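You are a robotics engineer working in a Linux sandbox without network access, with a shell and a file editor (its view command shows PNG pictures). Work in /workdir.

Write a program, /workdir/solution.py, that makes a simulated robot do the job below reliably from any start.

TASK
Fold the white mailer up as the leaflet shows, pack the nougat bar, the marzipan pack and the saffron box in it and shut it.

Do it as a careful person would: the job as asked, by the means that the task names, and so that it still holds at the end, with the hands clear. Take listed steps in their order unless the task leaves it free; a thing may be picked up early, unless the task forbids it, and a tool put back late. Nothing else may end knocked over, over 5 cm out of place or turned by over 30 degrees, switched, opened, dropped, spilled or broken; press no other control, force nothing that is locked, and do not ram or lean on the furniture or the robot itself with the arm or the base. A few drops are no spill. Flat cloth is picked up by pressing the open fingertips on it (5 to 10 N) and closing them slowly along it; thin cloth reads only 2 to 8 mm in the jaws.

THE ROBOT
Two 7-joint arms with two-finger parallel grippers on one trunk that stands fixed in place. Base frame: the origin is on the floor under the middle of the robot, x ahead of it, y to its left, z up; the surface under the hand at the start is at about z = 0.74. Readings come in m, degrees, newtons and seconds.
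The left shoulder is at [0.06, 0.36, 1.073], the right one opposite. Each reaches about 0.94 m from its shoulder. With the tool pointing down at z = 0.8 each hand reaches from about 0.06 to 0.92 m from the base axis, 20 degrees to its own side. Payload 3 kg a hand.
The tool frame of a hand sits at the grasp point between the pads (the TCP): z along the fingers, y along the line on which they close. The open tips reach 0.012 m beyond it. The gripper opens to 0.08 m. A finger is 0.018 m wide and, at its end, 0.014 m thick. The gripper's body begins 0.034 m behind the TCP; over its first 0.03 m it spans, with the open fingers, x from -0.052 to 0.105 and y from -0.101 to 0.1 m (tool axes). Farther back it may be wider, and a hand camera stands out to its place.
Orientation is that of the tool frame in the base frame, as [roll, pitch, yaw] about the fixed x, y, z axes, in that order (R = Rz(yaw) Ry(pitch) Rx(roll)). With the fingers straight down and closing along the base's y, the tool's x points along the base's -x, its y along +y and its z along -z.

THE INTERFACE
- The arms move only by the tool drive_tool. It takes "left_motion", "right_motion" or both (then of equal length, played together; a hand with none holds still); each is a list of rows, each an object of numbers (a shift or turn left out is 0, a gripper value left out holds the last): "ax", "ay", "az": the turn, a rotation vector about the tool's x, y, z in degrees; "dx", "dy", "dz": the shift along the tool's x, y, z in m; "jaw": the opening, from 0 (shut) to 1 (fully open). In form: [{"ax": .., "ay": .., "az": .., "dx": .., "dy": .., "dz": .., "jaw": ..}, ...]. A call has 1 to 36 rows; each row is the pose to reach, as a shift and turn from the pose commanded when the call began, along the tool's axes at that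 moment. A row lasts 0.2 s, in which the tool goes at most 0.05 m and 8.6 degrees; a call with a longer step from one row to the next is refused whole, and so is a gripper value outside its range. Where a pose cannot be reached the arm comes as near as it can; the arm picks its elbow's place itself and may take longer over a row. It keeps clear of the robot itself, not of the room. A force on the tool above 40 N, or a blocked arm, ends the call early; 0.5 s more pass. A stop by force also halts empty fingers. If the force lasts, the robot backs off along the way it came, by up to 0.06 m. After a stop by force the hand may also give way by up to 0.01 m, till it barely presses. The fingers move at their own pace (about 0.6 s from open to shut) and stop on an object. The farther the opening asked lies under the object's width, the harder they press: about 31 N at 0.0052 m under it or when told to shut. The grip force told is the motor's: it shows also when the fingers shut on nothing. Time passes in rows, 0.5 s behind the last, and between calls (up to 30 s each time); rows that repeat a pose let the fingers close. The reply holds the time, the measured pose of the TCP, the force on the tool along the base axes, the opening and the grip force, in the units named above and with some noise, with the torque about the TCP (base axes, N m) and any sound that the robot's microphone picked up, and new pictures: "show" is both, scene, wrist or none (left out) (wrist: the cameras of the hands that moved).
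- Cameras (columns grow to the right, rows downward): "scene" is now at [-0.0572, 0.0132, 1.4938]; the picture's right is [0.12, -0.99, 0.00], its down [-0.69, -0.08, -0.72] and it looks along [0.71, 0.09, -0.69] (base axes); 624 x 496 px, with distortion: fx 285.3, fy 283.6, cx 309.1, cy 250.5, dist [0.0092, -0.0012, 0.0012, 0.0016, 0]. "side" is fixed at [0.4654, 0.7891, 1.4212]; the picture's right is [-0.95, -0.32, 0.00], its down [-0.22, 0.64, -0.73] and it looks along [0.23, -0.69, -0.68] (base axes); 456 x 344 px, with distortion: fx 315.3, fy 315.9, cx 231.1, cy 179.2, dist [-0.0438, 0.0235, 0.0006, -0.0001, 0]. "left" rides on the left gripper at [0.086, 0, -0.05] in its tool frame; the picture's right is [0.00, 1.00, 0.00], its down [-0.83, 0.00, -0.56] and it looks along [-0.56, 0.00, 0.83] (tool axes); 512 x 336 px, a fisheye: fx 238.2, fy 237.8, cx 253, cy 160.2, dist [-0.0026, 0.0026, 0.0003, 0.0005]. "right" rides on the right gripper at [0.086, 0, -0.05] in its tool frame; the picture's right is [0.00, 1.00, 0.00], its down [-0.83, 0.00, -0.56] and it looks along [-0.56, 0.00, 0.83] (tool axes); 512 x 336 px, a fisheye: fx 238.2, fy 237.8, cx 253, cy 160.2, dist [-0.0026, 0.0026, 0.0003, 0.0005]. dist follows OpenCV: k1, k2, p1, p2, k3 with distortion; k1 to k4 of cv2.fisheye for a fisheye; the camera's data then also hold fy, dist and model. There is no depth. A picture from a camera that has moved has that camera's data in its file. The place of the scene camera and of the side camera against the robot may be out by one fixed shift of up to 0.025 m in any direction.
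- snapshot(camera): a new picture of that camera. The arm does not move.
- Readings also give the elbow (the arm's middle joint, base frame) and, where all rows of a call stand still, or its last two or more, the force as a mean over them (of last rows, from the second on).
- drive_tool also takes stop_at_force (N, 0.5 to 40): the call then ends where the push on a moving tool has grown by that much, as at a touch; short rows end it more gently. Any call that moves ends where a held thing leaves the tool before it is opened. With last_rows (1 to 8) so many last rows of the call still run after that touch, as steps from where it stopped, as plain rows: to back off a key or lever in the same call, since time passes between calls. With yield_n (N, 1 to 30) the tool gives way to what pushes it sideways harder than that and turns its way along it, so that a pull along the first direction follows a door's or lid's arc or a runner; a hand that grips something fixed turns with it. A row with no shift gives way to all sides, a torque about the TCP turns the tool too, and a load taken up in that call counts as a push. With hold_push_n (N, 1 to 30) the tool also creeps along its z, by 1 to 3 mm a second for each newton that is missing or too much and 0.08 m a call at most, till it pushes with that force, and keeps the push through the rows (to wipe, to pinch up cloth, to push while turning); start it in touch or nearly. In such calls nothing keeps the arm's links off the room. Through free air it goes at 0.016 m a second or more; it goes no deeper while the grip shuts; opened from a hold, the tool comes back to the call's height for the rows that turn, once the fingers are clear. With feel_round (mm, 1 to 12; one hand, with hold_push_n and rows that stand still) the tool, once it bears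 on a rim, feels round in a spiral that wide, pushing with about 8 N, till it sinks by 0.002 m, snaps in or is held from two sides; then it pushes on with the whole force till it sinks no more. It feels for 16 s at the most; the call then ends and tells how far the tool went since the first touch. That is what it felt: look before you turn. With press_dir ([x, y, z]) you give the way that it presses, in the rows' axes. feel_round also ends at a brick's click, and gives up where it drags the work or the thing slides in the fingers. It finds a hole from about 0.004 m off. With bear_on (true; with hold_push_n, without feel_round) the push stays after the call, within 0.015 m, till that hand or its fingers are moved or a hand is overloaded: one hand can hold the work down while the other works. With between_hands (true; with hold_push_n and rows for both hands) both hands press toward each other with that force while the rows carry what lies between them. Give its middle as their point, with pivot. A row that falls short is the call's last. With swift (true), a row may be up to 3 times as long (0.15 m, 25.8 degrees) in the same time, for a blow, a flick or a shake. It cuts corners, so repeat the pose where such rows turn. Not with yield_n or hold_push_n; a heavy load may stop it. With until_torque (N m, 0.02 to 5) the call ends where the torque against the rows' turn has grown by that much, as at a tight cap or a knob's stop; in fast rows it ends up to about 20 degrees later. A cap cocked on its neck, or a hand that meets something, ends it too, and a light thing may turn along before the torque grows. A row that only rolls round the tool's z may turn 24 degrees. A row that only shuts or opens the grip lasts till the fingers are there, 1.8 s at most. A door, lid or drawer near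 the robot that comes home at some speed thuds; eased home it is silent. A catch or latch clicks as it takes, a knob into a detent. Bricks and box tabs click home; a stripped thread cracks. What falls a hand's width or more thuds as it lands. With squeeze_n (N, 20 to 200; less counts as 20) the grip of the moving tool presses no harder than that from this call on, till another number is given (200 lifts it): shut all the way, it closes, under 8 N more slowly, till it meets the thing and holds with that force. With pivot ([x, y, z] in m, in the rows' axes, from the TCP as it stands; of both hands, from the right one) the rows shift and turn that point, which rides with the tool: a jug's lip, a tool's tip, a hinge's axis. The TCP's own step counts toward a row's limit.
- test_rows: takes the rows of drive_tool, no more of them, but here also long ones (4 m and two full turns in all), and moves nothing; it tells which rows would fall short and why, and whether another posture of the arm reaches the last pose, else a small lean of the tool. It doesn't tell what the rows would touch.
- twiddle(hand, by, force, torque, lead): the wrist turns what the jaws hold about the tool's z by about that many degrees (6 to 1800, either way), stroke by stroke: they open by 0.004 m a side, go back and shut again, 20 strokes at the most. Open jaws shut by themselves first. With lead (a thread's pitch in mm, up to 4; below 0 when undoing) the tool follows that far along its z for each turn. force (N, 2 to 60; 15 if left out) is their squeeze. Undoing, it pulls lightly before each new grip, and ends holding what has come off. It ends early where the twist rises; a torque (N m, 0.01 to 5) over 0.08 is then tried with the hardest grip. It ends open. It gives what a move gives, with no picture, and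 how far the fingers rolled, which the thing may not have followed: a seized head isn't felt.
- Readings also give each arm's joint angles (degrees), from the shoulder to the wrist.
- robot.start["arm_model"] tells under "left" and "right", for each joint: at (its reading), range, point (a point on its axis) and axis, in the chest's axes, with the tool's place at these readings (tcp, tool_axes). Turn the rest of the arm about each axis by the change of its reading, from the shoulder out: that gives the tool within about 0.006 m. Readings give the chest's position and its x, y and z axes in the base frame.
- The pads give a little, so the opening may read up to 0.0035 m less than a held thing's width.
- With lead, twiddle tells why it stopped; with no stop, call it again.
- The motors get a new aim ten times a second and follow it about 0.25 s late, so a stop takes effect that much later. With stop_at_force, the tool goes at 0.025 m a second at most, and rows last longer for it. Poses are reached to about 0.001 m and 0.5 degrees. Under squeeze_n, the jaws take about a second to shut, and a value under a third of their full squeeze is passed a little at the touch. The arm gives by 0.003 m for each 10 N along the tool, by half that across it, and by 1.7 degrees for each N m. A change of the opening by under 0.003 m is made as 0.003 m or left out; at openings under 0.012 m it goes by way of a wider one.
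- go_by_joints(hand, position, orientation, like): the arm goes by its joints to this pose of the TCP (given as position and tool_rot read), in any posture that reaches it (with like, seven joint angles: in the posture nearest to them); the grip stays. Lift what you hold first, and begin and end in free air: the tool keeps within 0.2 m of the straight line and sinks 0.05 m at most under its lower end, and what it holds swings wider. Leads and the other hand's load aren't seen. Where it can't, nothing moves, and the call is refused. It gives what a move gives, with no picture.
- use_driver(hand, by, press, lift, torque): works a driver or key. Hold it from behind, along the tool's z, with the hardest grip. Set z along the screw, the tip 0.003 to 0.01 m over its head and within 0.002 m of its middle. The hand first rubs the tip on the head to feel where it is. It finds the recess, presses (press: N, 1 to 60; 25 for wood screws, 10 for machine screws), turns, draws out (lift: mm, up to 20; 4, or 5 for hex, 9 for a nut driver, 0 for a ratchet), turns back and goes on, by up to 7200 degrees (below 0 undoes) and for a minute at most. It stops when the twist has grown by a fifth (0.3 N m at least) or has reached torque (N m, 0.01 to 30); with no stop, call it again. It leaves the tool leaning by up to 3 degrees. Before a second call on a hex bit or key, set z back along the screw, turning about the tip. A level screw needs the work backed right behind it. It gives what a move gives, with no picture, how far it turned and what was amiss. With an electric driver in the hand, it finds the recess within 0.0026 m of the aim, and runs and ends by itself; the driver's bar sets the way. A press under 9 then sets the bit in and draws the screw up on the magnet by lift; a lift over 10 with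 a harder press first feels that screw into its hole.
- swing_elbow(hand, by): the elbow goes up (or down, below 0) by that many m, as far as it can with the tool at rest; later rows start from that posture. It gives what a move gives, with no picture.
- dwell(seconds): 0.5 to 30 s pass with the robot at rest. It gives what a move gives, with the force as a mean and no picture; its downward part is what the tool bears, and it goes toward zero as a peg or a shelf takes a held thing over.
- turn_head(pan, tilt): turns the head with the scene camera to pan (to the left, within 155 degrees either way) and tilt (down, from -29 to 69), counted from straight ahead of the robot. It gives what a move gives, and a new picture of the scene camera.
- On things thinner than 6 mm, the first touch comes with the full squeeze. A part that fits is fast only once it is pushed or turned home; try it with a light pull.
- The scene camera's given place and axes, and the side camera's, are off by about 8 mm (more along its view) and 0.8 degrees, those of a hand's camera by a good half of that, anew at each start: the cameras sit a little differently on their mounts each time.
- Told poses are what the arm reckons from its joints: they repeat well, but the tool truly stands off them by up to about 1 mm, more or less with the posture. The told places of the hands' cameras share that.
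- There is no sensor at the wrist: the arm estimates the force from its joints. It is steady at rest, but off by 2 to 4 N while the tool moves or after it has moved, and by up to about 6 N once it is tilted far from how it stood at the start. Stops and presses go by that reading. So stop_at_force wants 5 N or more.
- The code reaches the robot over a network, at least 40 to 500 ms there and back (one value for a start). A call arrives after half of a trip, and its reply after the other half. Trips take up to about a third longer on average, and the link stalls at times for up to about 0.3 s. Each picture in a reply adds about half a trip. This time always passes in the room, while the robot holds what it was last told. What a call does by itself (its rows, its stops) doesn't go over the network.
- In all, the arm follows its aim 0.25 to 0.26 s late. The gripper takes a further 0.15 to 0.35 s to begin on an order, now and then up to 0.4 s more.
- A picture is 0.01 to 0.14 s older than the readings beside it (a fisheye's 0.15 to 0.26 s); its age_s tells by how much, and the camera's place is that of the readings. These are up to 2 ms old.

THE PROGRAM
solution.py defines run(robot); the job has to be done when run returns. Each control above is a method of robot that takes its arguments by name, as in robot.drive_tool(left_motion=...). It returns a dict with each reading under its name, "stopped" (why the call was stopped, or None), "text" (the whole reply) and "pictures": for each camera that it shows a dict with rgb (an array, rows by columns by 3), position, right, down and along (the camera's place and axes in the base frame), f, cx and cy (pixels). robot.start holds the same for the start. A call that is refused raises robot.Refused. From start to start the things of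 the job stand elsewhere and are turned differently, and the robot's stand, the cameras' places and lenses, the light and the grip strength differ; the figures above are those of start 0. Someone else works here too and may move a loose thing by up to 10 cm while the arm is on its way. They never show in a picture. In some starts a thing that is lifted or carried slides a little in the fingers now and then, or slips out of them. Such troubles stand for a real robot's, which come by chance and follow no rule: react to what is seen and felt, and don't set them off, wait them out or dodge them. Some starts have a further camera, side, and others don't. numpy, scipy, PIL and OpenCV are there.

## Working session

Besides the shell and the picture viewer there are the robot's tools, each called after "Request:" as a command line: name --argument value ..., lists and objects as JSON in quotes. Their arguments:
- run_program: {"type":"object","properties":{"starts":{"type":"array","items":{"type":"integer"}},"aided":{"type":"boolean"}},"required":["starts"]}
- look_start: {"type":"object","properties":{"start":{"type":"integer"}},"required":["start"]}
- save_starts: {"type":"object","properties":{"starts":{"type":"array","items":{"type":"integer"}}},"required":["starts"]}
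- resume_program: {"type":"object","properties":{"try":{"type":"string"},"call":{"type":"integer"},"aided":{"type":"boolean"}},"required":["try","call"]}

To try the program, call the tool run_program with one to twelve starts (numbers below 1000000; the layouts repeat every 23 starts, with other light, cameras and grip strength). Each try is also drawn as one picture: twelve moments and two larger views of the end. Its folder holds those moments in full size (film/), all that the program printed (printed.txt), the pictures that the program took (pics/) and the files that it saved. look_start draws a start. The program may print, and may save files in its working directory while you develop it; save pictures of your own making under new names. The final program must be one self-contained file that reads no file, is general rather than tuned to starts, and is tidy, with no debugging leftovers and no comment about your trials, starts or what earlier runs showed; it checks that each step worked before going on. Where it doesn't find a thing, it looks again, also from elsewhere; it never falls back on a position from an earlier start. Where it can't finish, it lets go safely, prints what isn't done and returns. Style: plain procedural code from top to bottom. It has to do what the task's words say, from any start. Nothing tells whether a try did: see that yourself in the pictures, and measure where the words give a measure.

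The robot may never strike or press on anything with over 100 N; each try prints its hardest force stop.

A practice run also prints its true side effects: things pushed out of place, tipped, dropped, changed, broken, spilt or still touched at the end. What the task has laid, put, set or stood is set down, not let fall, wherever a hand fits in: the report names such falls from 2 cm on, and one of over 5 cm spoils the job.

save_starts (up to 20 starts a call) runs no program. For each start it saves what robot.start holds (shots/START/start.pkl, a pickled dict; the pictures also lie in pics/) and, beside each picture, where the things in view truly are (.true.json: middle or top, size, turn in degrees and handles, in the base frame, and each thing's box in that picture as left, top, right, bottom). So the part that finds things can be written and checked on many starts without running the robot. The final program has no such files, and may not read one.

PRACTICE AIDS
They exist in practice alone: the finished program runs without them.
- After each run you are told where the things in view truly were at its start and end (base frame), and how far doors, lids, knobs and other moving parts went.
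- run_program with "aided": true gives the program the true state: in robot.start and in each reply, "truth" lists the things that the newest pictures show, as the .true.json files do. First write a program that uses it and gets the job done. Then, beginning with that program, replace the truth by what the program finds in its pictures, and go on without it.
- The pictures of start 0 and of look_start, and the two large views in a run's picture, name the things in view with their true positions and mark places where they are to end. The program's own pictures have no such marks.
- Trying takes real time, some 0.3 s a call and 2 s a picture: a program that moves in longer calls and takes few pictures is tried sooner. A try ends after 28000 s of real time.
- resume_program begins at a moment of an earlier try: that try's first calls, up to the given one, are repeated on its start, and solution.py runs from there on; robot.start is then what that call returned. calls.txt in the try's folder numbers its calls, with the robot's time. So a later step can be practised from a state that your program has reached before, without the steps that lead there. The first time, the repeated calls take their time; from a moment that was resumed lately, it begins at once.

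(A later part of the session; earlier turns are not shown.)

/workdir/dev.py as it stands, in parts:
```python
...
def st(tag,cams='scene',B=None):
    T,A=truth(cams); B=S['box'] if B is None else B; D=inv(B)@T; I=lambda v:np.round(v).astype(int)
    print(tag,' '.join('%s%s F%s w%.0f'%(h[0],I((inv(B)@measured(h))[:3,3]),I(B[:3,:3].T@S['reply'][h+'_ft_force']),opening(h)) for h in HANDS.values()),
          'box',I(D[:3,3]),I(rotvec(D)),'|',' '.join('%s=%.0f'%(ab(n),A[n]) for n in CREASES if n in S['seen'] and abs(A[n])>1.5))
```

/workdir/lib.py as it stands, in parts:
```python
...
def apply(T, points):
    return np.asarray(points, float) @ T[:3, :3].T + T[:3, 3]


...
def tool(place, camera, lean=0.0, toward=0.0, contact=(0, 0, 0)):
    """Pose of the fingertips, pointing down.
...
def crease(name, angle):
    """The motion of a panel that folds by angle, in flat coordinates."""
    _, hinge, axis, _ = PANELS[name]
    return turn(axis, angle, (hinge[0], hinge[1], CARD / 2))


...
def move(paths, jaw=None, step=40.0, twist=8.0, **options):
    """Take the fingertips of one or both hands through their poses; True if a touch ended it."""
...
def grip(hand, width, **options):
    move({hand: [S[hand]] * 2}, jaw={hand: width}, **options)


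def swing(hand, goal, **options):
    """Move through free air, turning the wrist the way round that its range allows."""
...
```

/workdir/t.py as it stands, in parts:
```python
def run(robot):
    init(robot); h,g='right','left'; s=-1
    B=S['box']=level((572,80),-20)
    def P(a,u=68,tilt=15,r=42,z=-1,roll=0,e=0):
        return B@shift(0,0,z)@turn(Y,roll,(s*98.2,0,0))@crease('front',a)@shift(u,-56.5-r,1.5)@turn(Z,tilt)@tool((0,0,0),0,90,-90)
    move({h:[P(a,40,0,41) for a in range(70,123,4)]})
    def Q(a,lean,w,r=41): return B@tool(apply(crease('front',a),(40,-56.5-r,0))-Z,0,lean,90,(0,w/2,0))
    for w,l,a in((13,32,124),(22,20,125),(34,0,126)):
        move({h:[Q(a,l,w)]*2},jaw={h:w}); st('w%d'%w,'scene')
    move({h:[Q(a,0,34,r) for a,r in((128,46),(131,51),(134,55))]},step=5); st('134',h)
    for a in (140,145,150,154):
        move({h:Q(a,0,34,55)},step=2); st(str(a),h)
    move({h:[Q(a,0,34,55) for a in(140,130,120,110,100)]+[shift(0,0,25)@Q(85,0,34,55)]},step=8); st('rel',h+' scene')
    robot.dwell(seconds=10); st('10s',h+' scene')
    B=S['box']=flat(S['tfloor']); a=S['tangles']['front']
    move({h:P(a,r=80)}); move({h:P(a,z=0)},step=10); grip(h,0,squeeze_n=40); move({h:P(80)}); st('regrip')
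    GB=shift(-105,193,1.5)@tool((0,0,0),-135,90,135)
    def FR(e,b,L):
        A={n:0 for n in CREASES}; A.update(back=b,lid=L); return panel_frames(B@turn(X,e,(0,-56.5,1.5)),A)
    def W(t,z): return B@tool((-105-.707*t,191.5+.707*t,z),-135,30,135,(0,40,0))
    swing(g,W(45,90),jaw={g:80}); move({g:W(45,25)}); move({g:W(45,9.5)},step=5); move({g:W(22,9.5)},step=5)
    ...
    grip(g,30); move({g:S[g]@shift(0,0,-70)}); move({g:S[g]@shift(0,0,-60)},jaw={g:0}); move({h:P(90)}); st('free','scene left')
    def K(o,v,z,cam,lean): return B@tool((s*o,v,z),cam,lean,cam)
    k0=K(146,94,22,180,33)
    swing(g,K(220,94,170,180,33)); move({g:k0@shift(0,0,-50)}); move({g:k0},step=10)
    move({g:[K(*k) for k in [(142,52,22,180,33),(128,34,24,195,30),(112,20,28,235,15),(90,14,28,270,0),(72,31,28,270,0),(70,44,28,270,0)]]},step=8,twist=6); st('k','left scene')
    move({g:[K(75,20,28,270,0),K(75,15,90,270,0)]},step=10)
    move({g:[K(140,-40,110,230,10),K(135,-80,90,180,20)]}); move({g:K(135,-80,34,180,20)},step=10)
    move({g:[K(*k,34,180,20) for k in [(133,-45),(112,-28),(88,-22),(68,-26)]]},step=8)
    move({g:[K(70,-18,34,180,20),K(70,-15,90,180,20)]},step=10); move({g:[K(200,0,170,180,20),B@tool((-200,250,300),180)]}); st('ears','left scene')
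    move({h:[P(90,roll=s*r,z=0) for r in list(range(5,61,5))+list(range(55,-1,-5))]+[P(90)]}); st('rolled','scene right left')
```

```bash
cd /workdir
python - <<'E'
s=open('/workdir/t.py').read()
a=s.index("    move({h:[P(a,40,0,41) for a in range(70,123,4)]})"); b=s.index("    move({h:[Q(a,0,34,55) for a in(140")
s=s[:a]+'''    def H(z): return B@tool((40,160,z),90,15,90)
    swing(g,H(120),jaw={g:0}); move({h:P(90,40,0,41),g:H(25)}); move({g:H(1)},step=4)
    def Q(a,lean,w,r=41): return B@tool(apply(crease('front',a),(40,-56.5-r,0))-Z,0,lean,90,(0,w/2,0))
    grip(h,34); move({h:[Q(80,0,34,55)]+[Q(a,0,34,55) for a in range(90,131,5)]},step=8); st('130',h)
    for a in (140,145,150,154):
        move({h:Q(a,0,34,55)},step=2); st(str(a),h)
'''+s[b:]
s=s.replace("st('rel',h+' scene')","move({g:H(100)}); st('rel',h+' scene')").replace("B@tool((-200,250,300),180)","B@tool((-60,300,260),90)")
open('/workdir/t.py','w').write(s)
E
./mk
```

```text
(no output)
```

Request:
resume_program --try "039_start2" --call 37 --aided true

```text
start 2: the program ran to its end; ended at 146 s after 71 calls; force stops 0; side effects: parcel front is still touched; picture: runs/045_start2/film.png
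truly, at the start (base frame, m): white mailer middle [0.589, 0.194, 0.741], turned -89.0 degrees; nougat bar middle [0.673, -0.262, 0.754], turned -85.0 degrees; white mailer inside top [0.593, 0.194, 0.743], turned -89.0 degrees; marzipan pack middle [0.588, -0.269, 0.755], turned -85.0 degrees; saffron box middle [0.503, -0.277, 0.754], turned -85.0 degrees; goods tray middle [0.588, -0.269, 0.746], turned -85.0 degrees; white mailer front wall middle [0.5, 0.192, 0.741], turned to 0.0 degrees (shut 90.0, open 0.0); white mailer right outer wall middle [0.592, 0.062, 0.741], turned to -0.0 degrees (shut 90.0, open 0.0); white mailer right front ear middle [0.503, 0.072, 0.741], turned to -0.0 degrees (shut 90.0, open 0.0); white mailer back wall middle [0.68, 0.196, 0.741], turned to -0.0 degrees (shut 90.0, open 0.0); white mailer right wall top middle [0.593, 0.026, 0.741], turned to 0.0 degrees (shut 90.0, open 0.0); white mailer right back ear middle [0.681, 0.076, 0.741], turned to 0.0 degrees (shut 90.0, open 0.0); white mailer left outer wall middle [0.587, 0.326, 0.741], turned to -0.0 degrees (shut 90.0, open 0.0); white mailer left front ear middle [0.498, 0.313, 0.741], turned to -0.0 degrees (shut 90.0, open 0.0); white mailer right inner wall middle [0.594, -0.011, 0.741], turned to 0.0 degrees (shut 90.0, open 0.0); white mailer left back ear middle [0.676, 0.316, 0.741], turned to 0.0 degrees (shut 90.0, open 0.0)
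truly, at the end (base frame, m): white mailer middle [0.572, 0.09, 0.759], turned -20.0 degrees; nougat bar middle [0.673, -0.262, 0.754], turned -85.0 degrees; white mailer inside top [0.573, 0.094, 0.761], turned -20.0 degrees; marzipan pack middle [0.588, -0.269, 0.755], turned -85.0 degrees; saffron box middle [0.503, -0.277, 0.754], turned -85.0 degrees; white mailer right front ear middle [0.667, -0.006, 0.776], turned to -3.1 degrees (shut 90.0, open 0.0); white mailer front wall middle [0.556, 0.036, 0.792], turned to 90.3 degrees (shut 90.0, open 0.0); white mailer right outer wall middle [0.695, 0.045, 0.744], turned to 2.6 degrees (shut 90.0, open 0.0); white mailer right wall top middle [0.729, 0.032, 0.742], turned to 3.3 degrees (shut 90.0, open 0.0); white mailer right inner wall middle [0.763, 0.02, 0.742], turned to 1.3 degrees (shut 90.0, open 0.0); white mailer right back ear middle [0.715, 0.132, 0.749], turned to 1.3 degrees (shut 90.0, open 0.0); white mailer back wall middle [0.603, 0.175, 0.763], turned to 6.9 degrees (shut 90.0, open 0.0); white mailer left front ear middle [0.473, 0.093, 0.803], turned to 82.6 degrees (shut 90.0, open 0.0); white mailer left outer wall middle [0.45, 0.136, 0.781], turned to 8.6 degrees (shut 90.0, open 0.0); white mailer tuck flap middle [0.666, 0.335, 0.784], turned to 0.6 degrees (shut 90.0, open 0.0); white mailer right lid wing middle [0.739, 0.218, 0.76], turned to 1.3 degrees (shut 90.0, open 0.0)
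truly, parts that move: white mailer front wall turns from 90 (shut) to 0 (open) degrees: 0 at the start, 0 to 144.2 on the way, 90.3 at the end; white mailer right outer wall turns from 90 (shut) to 0 (open) degrees: -0 at the start, -0.1 to 2.6 on the way, 2.6 at the end; white mailer right front ear turns from 90 (shut) to 0 (open) degrees: -0 at the start, -15.4 to -0 on the way, -3.1 at the end; white mailer back wall turns from 90 (shut) to 0 (open) degrees: -0 at the start, -0 to 10.8 on the way, 6.9 at the end; white mailer right wall top turns from 90 (shut) to 0 (open) degrees: 0 at the start, 0 to 3.3 on the way, 3.3 at the end; white mailer right back ear turns from 90 (shut) to 0 (open) degrees: 0 at the start, 0 to 1.3 on the way, 1.3 at the end; white mailer left outer wall turns from 90 (shut) to 0 (open) degrees: -0 at the start, -0 to 8.6 on the way, 8.6 at the end; white mailer left front ear turns from 90 (shut) to 0 (open) degrees: -0 at the start, -15.4 to 163.6 on the way, 82.6 at the end
130 l[ 41 160   5] F[-3  5 10] w0 r[40 -8 42] F[-1 -8  4] w35 box [ 1  4 11] [-11   0   0] | FW=135 BW=11
140 l[ 41 162   6] F[-2  8  9] w0 r[41 -2 36] F[  0 -13   5] w36 box [2 6 6] [-6  0  0] | FW=139 BW=6 lFE=-5 rFE=-5
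145 l[ 41 163   6] F[-1  8  8] w0 r[42  0 32] F[ -1 -14   5] w37 box [2 6 4] [-4  0  0] | FW=141 BW=4 lFE=-9 rFE=-9
150 l[ 41 163   6] F[-1  7  9] w0 r[42  3 28] F[  1 -12   5] w36 box [2 9 1] [-1  0  0] | FW=143 lFE=-12 rFE=-12
154 l[ 41 163   6] F[-1  6  9] w0 r[41  5 26] F[  1 -13   7] w36 box [ 2 11  0] [0 0 0] | FW=144 lFE=-15 rFE=-15
rel l[ 40 158 100] F[ 0  0 -2] w0 r[ 40 -46  77] F[1 0 0] w34 box [ 1 10  5] [-5  0  0] | FW=82 BW=5 lFE=-2 rFE=-2
10s l[ 40 158 100] F[ 0  0 -2] w0 r[ 40 -46  77] F[1 0 0] w34 box [ 1 10  5] [-5  0  0] | FW=82 BW=5 lFE=-2 rFE=-2
regrip l[ 38 149 100] F[-1  2 -1] w0 r[ 67 -64  39] F[ 1 -1  0] w3 box [ 0 -2  4] [-4  0  0] | FW=76 BW=5 rFE=-2
pinched l[-106  150  134] F[ 3  3 -2] w0 r[ 68 -64  40] F[ 0 -1  0] w3 box [ 0 -2  4] [-4  0  0] | FW=76 BW=5 lFE=-2 rFE=-2
(0, 60, -10) l[-106    7  165] F[0 3 1] w0 r[ 68 -64  40] F[0 0 0] w3 box [ 0 -2  4] [-4  0  0] | FW=76 BW=6 lFE=-2 rFE=-2
(0, 105, -55) l[-106  -45  171] F[0 3 0] w0 r[ 68 -64  40] F[1 0 0] w3 box [ 0 -2  4] [-4  0  0] | FW=76 BW=6 lFE=-2 rFE=-2
(0, 132, -88) l[-107  -61  165] F[1 1 0] w0 r[ 68 -64  40] F[0 0 0] w3 box [ 0 -2  4] [-4  0  0] | FW=76 BW=6 lFE=-2 rFE=-2
(0, 70, -43) l[-106   43  194] F[1 1 0] w0 r[ 68 -64  40] F[ 0 -1  0] w3 box [ 0 -2  4] [-4  0  0] | FW=76 BW=6 lFE=-2 rFE=-2
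free l[-197   74  282] F[ 0  1 -1] w0 r[ 68 -57  40] F[ 0 -1  0] w3 box [0 0 4] [-4  0  0] | FW=86 BW=6 lFE=-2 rFE=-2
k l[-71  43  27] F[1 0 0] w0 r[ 68 -57  40] F[ 0 -1  0] w3 box [2 0 5] [ 0 -3  0] | FW=90 BW=6 lFE=-2 lBE=2 lO=3 rFE=-2
ears l[-60 300 260] F[ 0  0 -1] w0 r[ 68 -57  40] F[ 0 -1  0] w3 box [2 0 4] [-1 -2  0] | FW=89 BW=6 lFE=83 lBE=2 lO=2 rFE=-2
rolled l[-60 299 260] F[-2  2  0] w0 r[ 68 -57  41] F[-1 -1  3] w3 box [-5  0 18] [0 7 0] | FW=90 BW=7 lFE=83 lO=9 rFE=-3 rO=3 rT=3
```

```bash
cd /workdir; cp t.py t045.py
cat top.py; cat rect.py; ls shots/0/pics shots/1/pics
```

```text
from rect import *
ims=[]
for s in range(23):
    c=load(f'shots/{s}/pics/000_scene.png')
    us=np.arange(-0.9,0.7,0.005);vs=np.arange(1.25,0.15,-0.005)
    im=rectify(c,(0,0),-90,us,vs,0.74)[:,:,::-1].copy()
    for y in np.arange(-0.6,0.81,0.2):
        x=int(round((-y+0.9)/0.005));cv2.line(im,(x,0),(x,2000),(255,0,0) if abs(y)>.01 else (0,0,255),1)
    for v in np.arange(0.2,1.21,0.2):
        x=int(round((1.25-v)/0.005));cv2.line(im,(0,x),(2000,x),(255,0,0) if abs(v-.4)>.01 else (0,0,255),1)
    cv2.putText(im,str(s),(4,14),0,0.5,(0,255,255))
    ims.append(im)
ims.append(ims[0]*0)
cv2.imwrite('m.png',np.vstack([np.hstack(ims[i*4:i*4+4]) for i in range(6)]))
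import json,cv2,numpy as np
def load(f):
    c=json.load(open(f[:-4]+'.json')); c['rgb']=cv2.imread(f)[:,:,::-1].copy(); return c
def project(c,P):
    P=np.asarray(P,float)-np.array(c['position'])
    x=P@np.array(c['right']);y=P@np.array(c['down']);z=P@np.array(c['along'])
    k=c.get('dist',[0]*5)
    if c.get('model')=='fisheye':
        r=np.hypot(x,y)+1e-12;t=np.arctan2(r,z);td=t*(1+k[0]*t**2+k[1]*t**4+k[2]*t**6+k[3]*t**8)
        a,b=x/r*td,y/r*td
    else:
        x=x/z;y=y/z;r2=x*x+y*y;g=1+k[0]*r2+k[1]*r2**2+k[4]*r2**3
        a=x*g+2*k[2]*x*y+k[3]*(r2+2*x*x);b=y*g+k[2]*(r2+2*y*y)+2*k[3]*x*y
    return np.stack([c['cx']+c['f']*a,c['cy']+c.get('fy',c['f'])*b],-1)
def rectify(c,o,yaw,us,vs,z):
    U,V=np.meshgrid(us,vs);y=np.radians(yaw)
    P=np.stack([o[0]+U*np.cos(y)-V*np.sin(y),o[1]+U*np.sin(y)+V*np.cos(y),U*0+z],-1)
    q=project(c,P).astype(np.float32)
    return cv2.remap(c['rgb'],q[...,0],q[...,1],cv2.INTER_CUBIC)
if __name__=='__main__':
    c=load('runs/003_start0/pics/010_left.png')
    us=np.arange(-0.26,0.26,0.0003);vs=np.arange(0.31,-0.15,-0.0003)
    im=rectify(c,(0.637,0.217),-8.7,us,vs,0.743)[:,:,::-1].copy()
    for u in np.arange(-0.25,0.26,0.05):
        x=int(round((u+0.26)/0.0003));cv2.line(im,(x,0),(x,2000),(255,0,0),1);cv2.putText(im,'%.2f'%u,(x+2,14),0,0.5,(255,255,255))
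    for v in np.arange(-0.1,0.31,0.05):
        x=int(round((0.31-v)/0.0003));cv2.line(im,(0,x),(2000,x),(255,0,0),1);cv2.putText(im,'%.2f'%v,(2,x-2),0,0.5,(255,255,255))
    cv2.imwrite('m.png',im)
shots/0/pics:
000_left.json
000_left.png
000_left.true.json
000_right.json
000_right.png
000_right.true.json
000_scene.json
000_scene.png
000_scene.true.json
000_side.json
000_side.png
000_side.true.json

shots/1/pics:
000_left.json
000_left.png
000_left.true.json
000_right.json
000_right.png
000_right.true.json
000_scene.json
000_scene.png
000_scene.true.json
000_side.json
000_side.png
000_side.true.json
```

```bash
cd /workdir; python top.py
```

```text
(no output)
```

View /workdir/m.png

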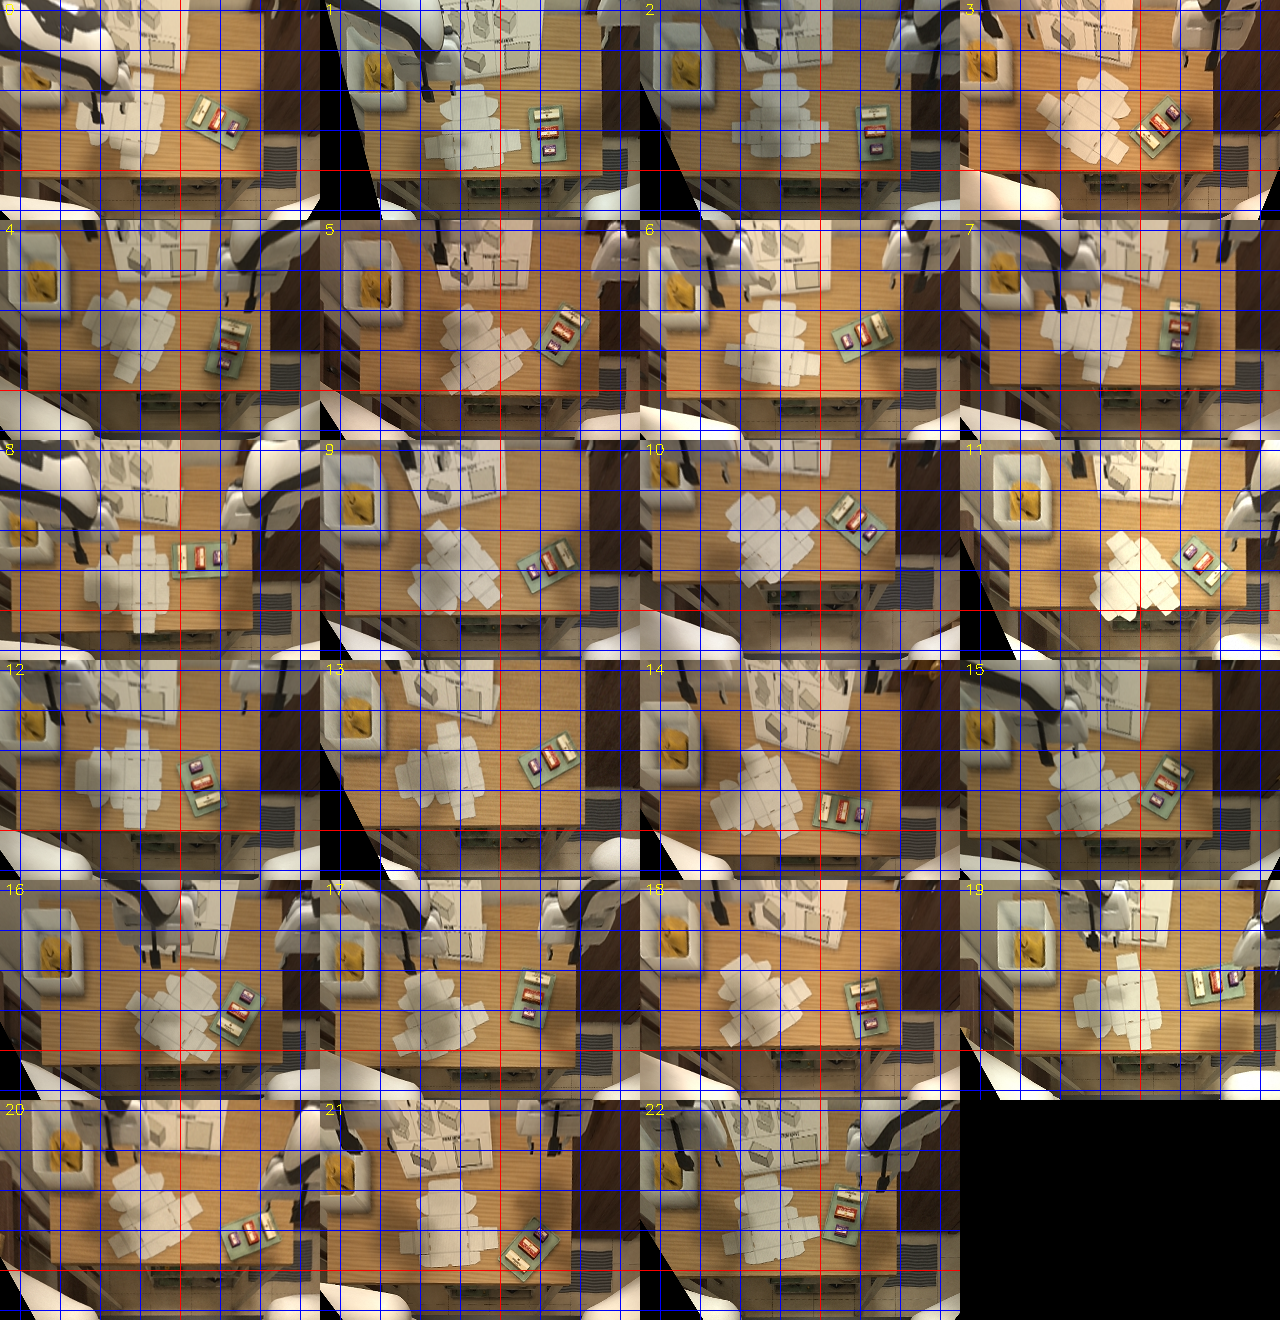

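```bash
cd /workdir && cat lib.py && cat dev.py && cat mk
```

```text
"""Fold the mailer, pack the three goods and shut it. Lengths are in mm, angles in degrees."""
import numpy as np
import cv2
from scipy.spatial.transform import Rotation

TABLE = 740.0
TIP = 12.0
X, Y, Z = np.eye(3)
S = {}


class Trouble(Exception):
    """A step did not go as planned."""


# ---------------------------------------------------------------- geometry

def sin(a):
    return np.sin(np.radians(a))


def cos(a):
    return np.cos(np.radians(a))


def shift(x, y=0.0, z=0.0):
    T = np.eye(4)
    T[:3, 3] = x if np.ndim(x) else (x, y, z)
    return T


def turn(axis, angle, about=(0, 0, 0)):
    x, y, z = axis
    K = np.array([[0, -z, y], [z, 0, -x], [-y, x, 0]], float)
    T = np.eye(4)
    T[:3, :3] += sin(angle) * K + (1 - cos(angle)) * K @ K
    T[:3, 3] = about - T[:3, :3] @ about
    return T


def inv(T):
    return np.linalg.inv(T)


def apply(T, points):
    return np.asarray(points, float) @ T[:3, :3].T + T[:3, 3]


def rotvec(T):
    return Rotation.from_matrix(T[:3, :3]).as_rotvec(degrees=True)


def from_rotvec(vector, place=(0, 0, 0)):
    T = shift(np.array(place, float))
    T[:3, :3] = Rotation.from_rotvec(vector, degrees=True).as_matrix()
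    return T


def between(A, B, t):
    D = inv(A) @ B
    return A @ from_rotvec(rotvec(D) * t, D[:3, 3] * t)


def heading(T):
    return np.degrees(np.arctan2(T[1, 0], T[0, 0]))


def level(place, yaw):
    """A frame that lies on the table."""
    return shift(place[0], place[1], TABLE) @ turn(Z, yaw)


def tool(place, camera, lean=0.0, toward=0.0, contact=(0, 0, 0)):
    """Pose of the fingertips, pointing down.

    camera is the azimuth of the camera's side; the hand leans toward another azimuth.
    contact is the point of the fingers (tool axes, from the tips) that comes to place.
    """
    lean_axis = (-sin(toward), cos(toward), 0)
    return (shift(np.array(place, float)) @ turn(lean_axis, lean) @ turn(Z, camera) @ turn(X, 180)
            @ shift(-np.array(contact, float)))


# ---------------------------------------------------------------- the blank
# Flat coordinates: x to the right, y toward the lid, z up, origin under the middle of the floor.

CARD = 3.0
PANELS = {
    'floor': (None, None, None, [(-98.2, -56.5), (98.2, -56.5), (98.2, 56.5), (-98.2, 56.5)]),
    'front': ('floor', (0, -56.5), -X, [(-94.8, -56.5), (-94.8, -123.5), (-10, -123.5), (-7, -116.5), (0, -113.5),
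                                        (7, -116.5), (10, -123.5), (94.8, -123.5), (94.8, -56.5)]),
    'back': ('floor', (0, 56.5), X, [(-94.8, 56.5), (94.8, 56.5), (94.8, 123.5), (-94.8, 123.5)]),
    'lid': ('back', (0, 123.5), X, [(-87, 123.5), (87, 123.5), (87, 233), (-87, 233)]),
    'flap': ('lid', (0, 233), X, [(-82.5, 233), (82.5, 233), (82.5, 276), (80, 285), (73.5, 291.5), (64.5, 294),
                                  (-64.5, 294), (-73.5, 291.5), (-80, 285), (-82.5, 276)]),
}
for side in (-1, 1):
    for name, parent, hinge, outline in (
            ('front ear', 'front', 94.8, [(94.8, -59.5), (94.8, -121), (123, -120), (147, -106), (147, -59.5)]),
            ('back ear', 'back', 94.8, [(94.8, 59.5), (147, 59.5), (147, 106), (123, 120), (94.8, 121)]),
            ('outer', 'floor', 98.2, [(98.2, -58), (165.3, -58), (165.3, 58), (98.2, 58)]),
            ('top', ('outer', side), 165.3, [(165.3, -54), (172, -54), (172, 54), (165.3, 54)]),
            ('inner', ('top', side), 172, [(172, -54), (236, -51), (236, 51), (172, 54)]),
            ('wing', 'lid', 87, [(87, 125), (100, 127), (115, 136), (130, 150), (145, 172), (145, 206), (87, 226)])):
        PANELS[name, side] = (parent, (side * hinge, 0), -side * Y, [(side * x, y) for x, y in outline][::side])
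CREASES = [name for name in PANELS if name != 'floor']


def crease(name, angle):
    """The motion of a panel that folds by angle, in flat coordinates."""
    _, hinge, axis, _ = PANELS[name]
    return turn(axis, angle, (hinge[0], hinge[1], CARD / 2))


def panel_frames(floor, angles):
    frames = {'floor': floor}
    for name in CREASES:
        frames[name] = frames[PANELS[name][0]] @ crease(name, angles[name])
    return frames


# ---------------------------------------------------------------- moving

HANDS = {-1: 'left', 1: 'right'}


def measured(hand):
    reply = S['reply']
    T = shift(np.array(reply[hand + '_position']) * 1000)
    T[:3, :3] = Rotation.from_euler('xyz', reply[hand + '_tool_rot'], degrees=True).as_matrix()
    return T @ shift(0, 0, TIP)


def opening(hand):
    return S['reply'][hand + '_grip_width'] * 1000


def row(start, goal, jaw):
    D = shift(0, 0, TIP) @ inv(start) @ goal @ shift(0, 0, -TIP)
    values = dict(zip(('dx', 'dy', 'dz', 'ax', 'ay', 'az'), map(float, np.r_[D[:3, 3] / 1000, rotvec(D)])))
    if jaw is not None:
        values['jaw'] = float(np.clip(jaw / 80, 0, 1))
    return values


def move(paths, jaw=None, step=40.0, twist=8.0, **options):
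    """Take the fingertips of one or both hands through their poses; True if a touch ended it."""
    paths = {hand: path if isinstance(path, list) else [path] for hand, path in paths.items()}
    poses = {hand: [S[hand]] for hand in paths}
    for k in range(max(map(len, paths.values()))):
        legs = {hand: (poses[hand][-1], path[min(k, len(path) - 1)]) for hand, path in paths.items()}
        count = int(np.ceil(max(max(np.linalg.norm(B[:3, 3] - A[:3, 3]) / step,
                                    np.linalg.norm(rotvec(inv(A) @ B)) / twist, 0.5) for A, B in legs.values())))
        for hand, (A, B) in legs.items():
            poses[hand] += [between(A, B, (i + 1) / count) for i in range(count)]
    for first in range(1, len(poses[hand]), 36):
        rows = {hand + '_motion': [row(S[hand], T, (jaw or {}).get(hand)) for T in poses[hand][first:first + 36]]
                for hand in poses}
        reply = S['reply'] = S['robot'].drive_tool(**rows, **options)
        short = [line for line in reply['text'].split('\n') if 'out of reach' in line]
        for hand in poses:
            S[hand] = measured(hand) if reply['stopped'] or short else poses[hand][first:first + 36][-1]
        if short or (reply['stopped'] and 'stop_at_force' not in options):
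            raise Trouble(short[0] if short else reply['stopped'])
        if reply['stopped']:
            return True
    return False


def grip(hand, width, **options):
    move({hand: [S[hand]] * 2}, jaw={hand: width}, **options)


def swing(hand, goal, **options):
    """Move through free air, turning the wrist the way round that its range allows."""
    stop = -80 if hand == 'left' else 100
    a, b = [(heading(T) - stop) % 360 if hand == 'left' else -((stop - 20 - heading(T)) % 360)
            for T in (S[hand], goal)]
    count = int(abs(b - a) // 100) + 1
    unturned = shift(S[hand][:3, 3]) @ turn(Z, b - a) @ shift(-S[hand][:3, 3]) @ S[hand]
    path = []
    for i in range(1, count + 1):
        T = between(unturned, goal, i / count)
        path.append(turn(Z, (a - b) * (1 - i / count), T[:3, 3]) @ T)
    move({hand: path}, **options)

# ---------------------------------------------------------------- development aids
np.set_printoptions(precision=1,suppress=True,linewidth=200)
TN={'white mailer':'floor','front wall':'front','back wall':'back','lid':'lid','tuck flap':'flap'}
for sd,w in HANDS.items():
    for a,b in(('front ear','front ear'),('back ear','back ear'),('outer wall','outer'),('wall top','top'),('inner wall','inner'),('lid wing','wing')): TN[w+' '+a]=(b,sd)
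MID={'floor':(0,0),'front':(0,-89.8),'back':(0,90.2),'lid':(0,178.4),'flap':(0,263),'front ear':(120,-88.6),'back ear':(120,88.6),'outer':(132,0),'top':(168.9,0),'inner':(205.2,0),'wing':(111.9,178.2)}
def ab(n): return {'front':'FW','back':'BW','lid':'L','flap':'TF'}[n] if isinstance(n,str) else 'lr'[n[1]>0]+''.join(w[0] for w in n[0].split()).upper()
def truth(cams=''):
    rs=[S['robot'].snapshot(camera=c) for c in cams.split()] or [S['reply']]
    seen={}
    for r in rs:
        for t in r.get('truth') or []:
            n=t['name'].replace('white mailer ','')
            if n in TN: seen[TN[n]]=t
            else: S['things'][n]=t
    A=S['tangles']
    for n,t in seen.items():
        if n!='floor': A[n]=t['now']
    ok=lambda n:n=='floor' or (n in seen and ok(PANELS[n][0]))
    F=panel_frames(np.eye(4),A); P=[];Q=[]
    for n,t in seen.items():
        if ok(n):
            m=MID[n] if isinstance(n,str) else (MID[n[0]][0]*n[1],MID[n[0]][1])
            P.append(apply(F[n],(m[0],m[1],1.5))); Q.append(np.array(t['centre'])*1000)
    if len(P)>=3:
        P,Q=np.array(P),np.array(Q); R=Rotation.align_vectors(Q-Q.mean(0),P-P.mean(0))[0].as_matrix()
        T=np.eye(4); T[:3,:3]=R; T[:3,3]=Q.mean(0)-R@P.mean(0); S['tfloor']=T
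    S['seen']=seen
    return S['tfloor'],dict(A)
def init(robot):
    S.update(robot=robot,reply=robot.start,things={},tangles={n:0. for n in CREASES},tfloor=None)
    for h in HANDS.values(): S[h]=measured(h)
    truth()
def resync():
    for h in HANDS.values(): S[h]=measured(h)
def flat(T): return level(T[:3,3],heading(T))
def st(tag,cams='scene',B=None):
    T,A=truth(cams); B=S['box'] if B is None else B; D=inv(B)@T; I=lambda v:np.round(v).astype(int)
    print(tag,' '.join('%s%s F%s w%.0f'%(h[0],I((inv(B)@measured(h))[:3,3]),I(B[:3,:3].T@S['reply'][h+'_ft_force']),opening(h)) for h in HANDS.values()),
          'box',I(D[:3,3]),I(rotvec(D)),'|',' '.join('%s=%.0f'%(ab(n),A[n]) for n in CREASES if n in S['seen'] and abs(A[n])>1.5))
#!/bin/sh
cd /workdir; cat lib.py dev.py ${1:-t.py} > solution.py; python -c "import ast;ast.parse(open('solution.py').read())"
```

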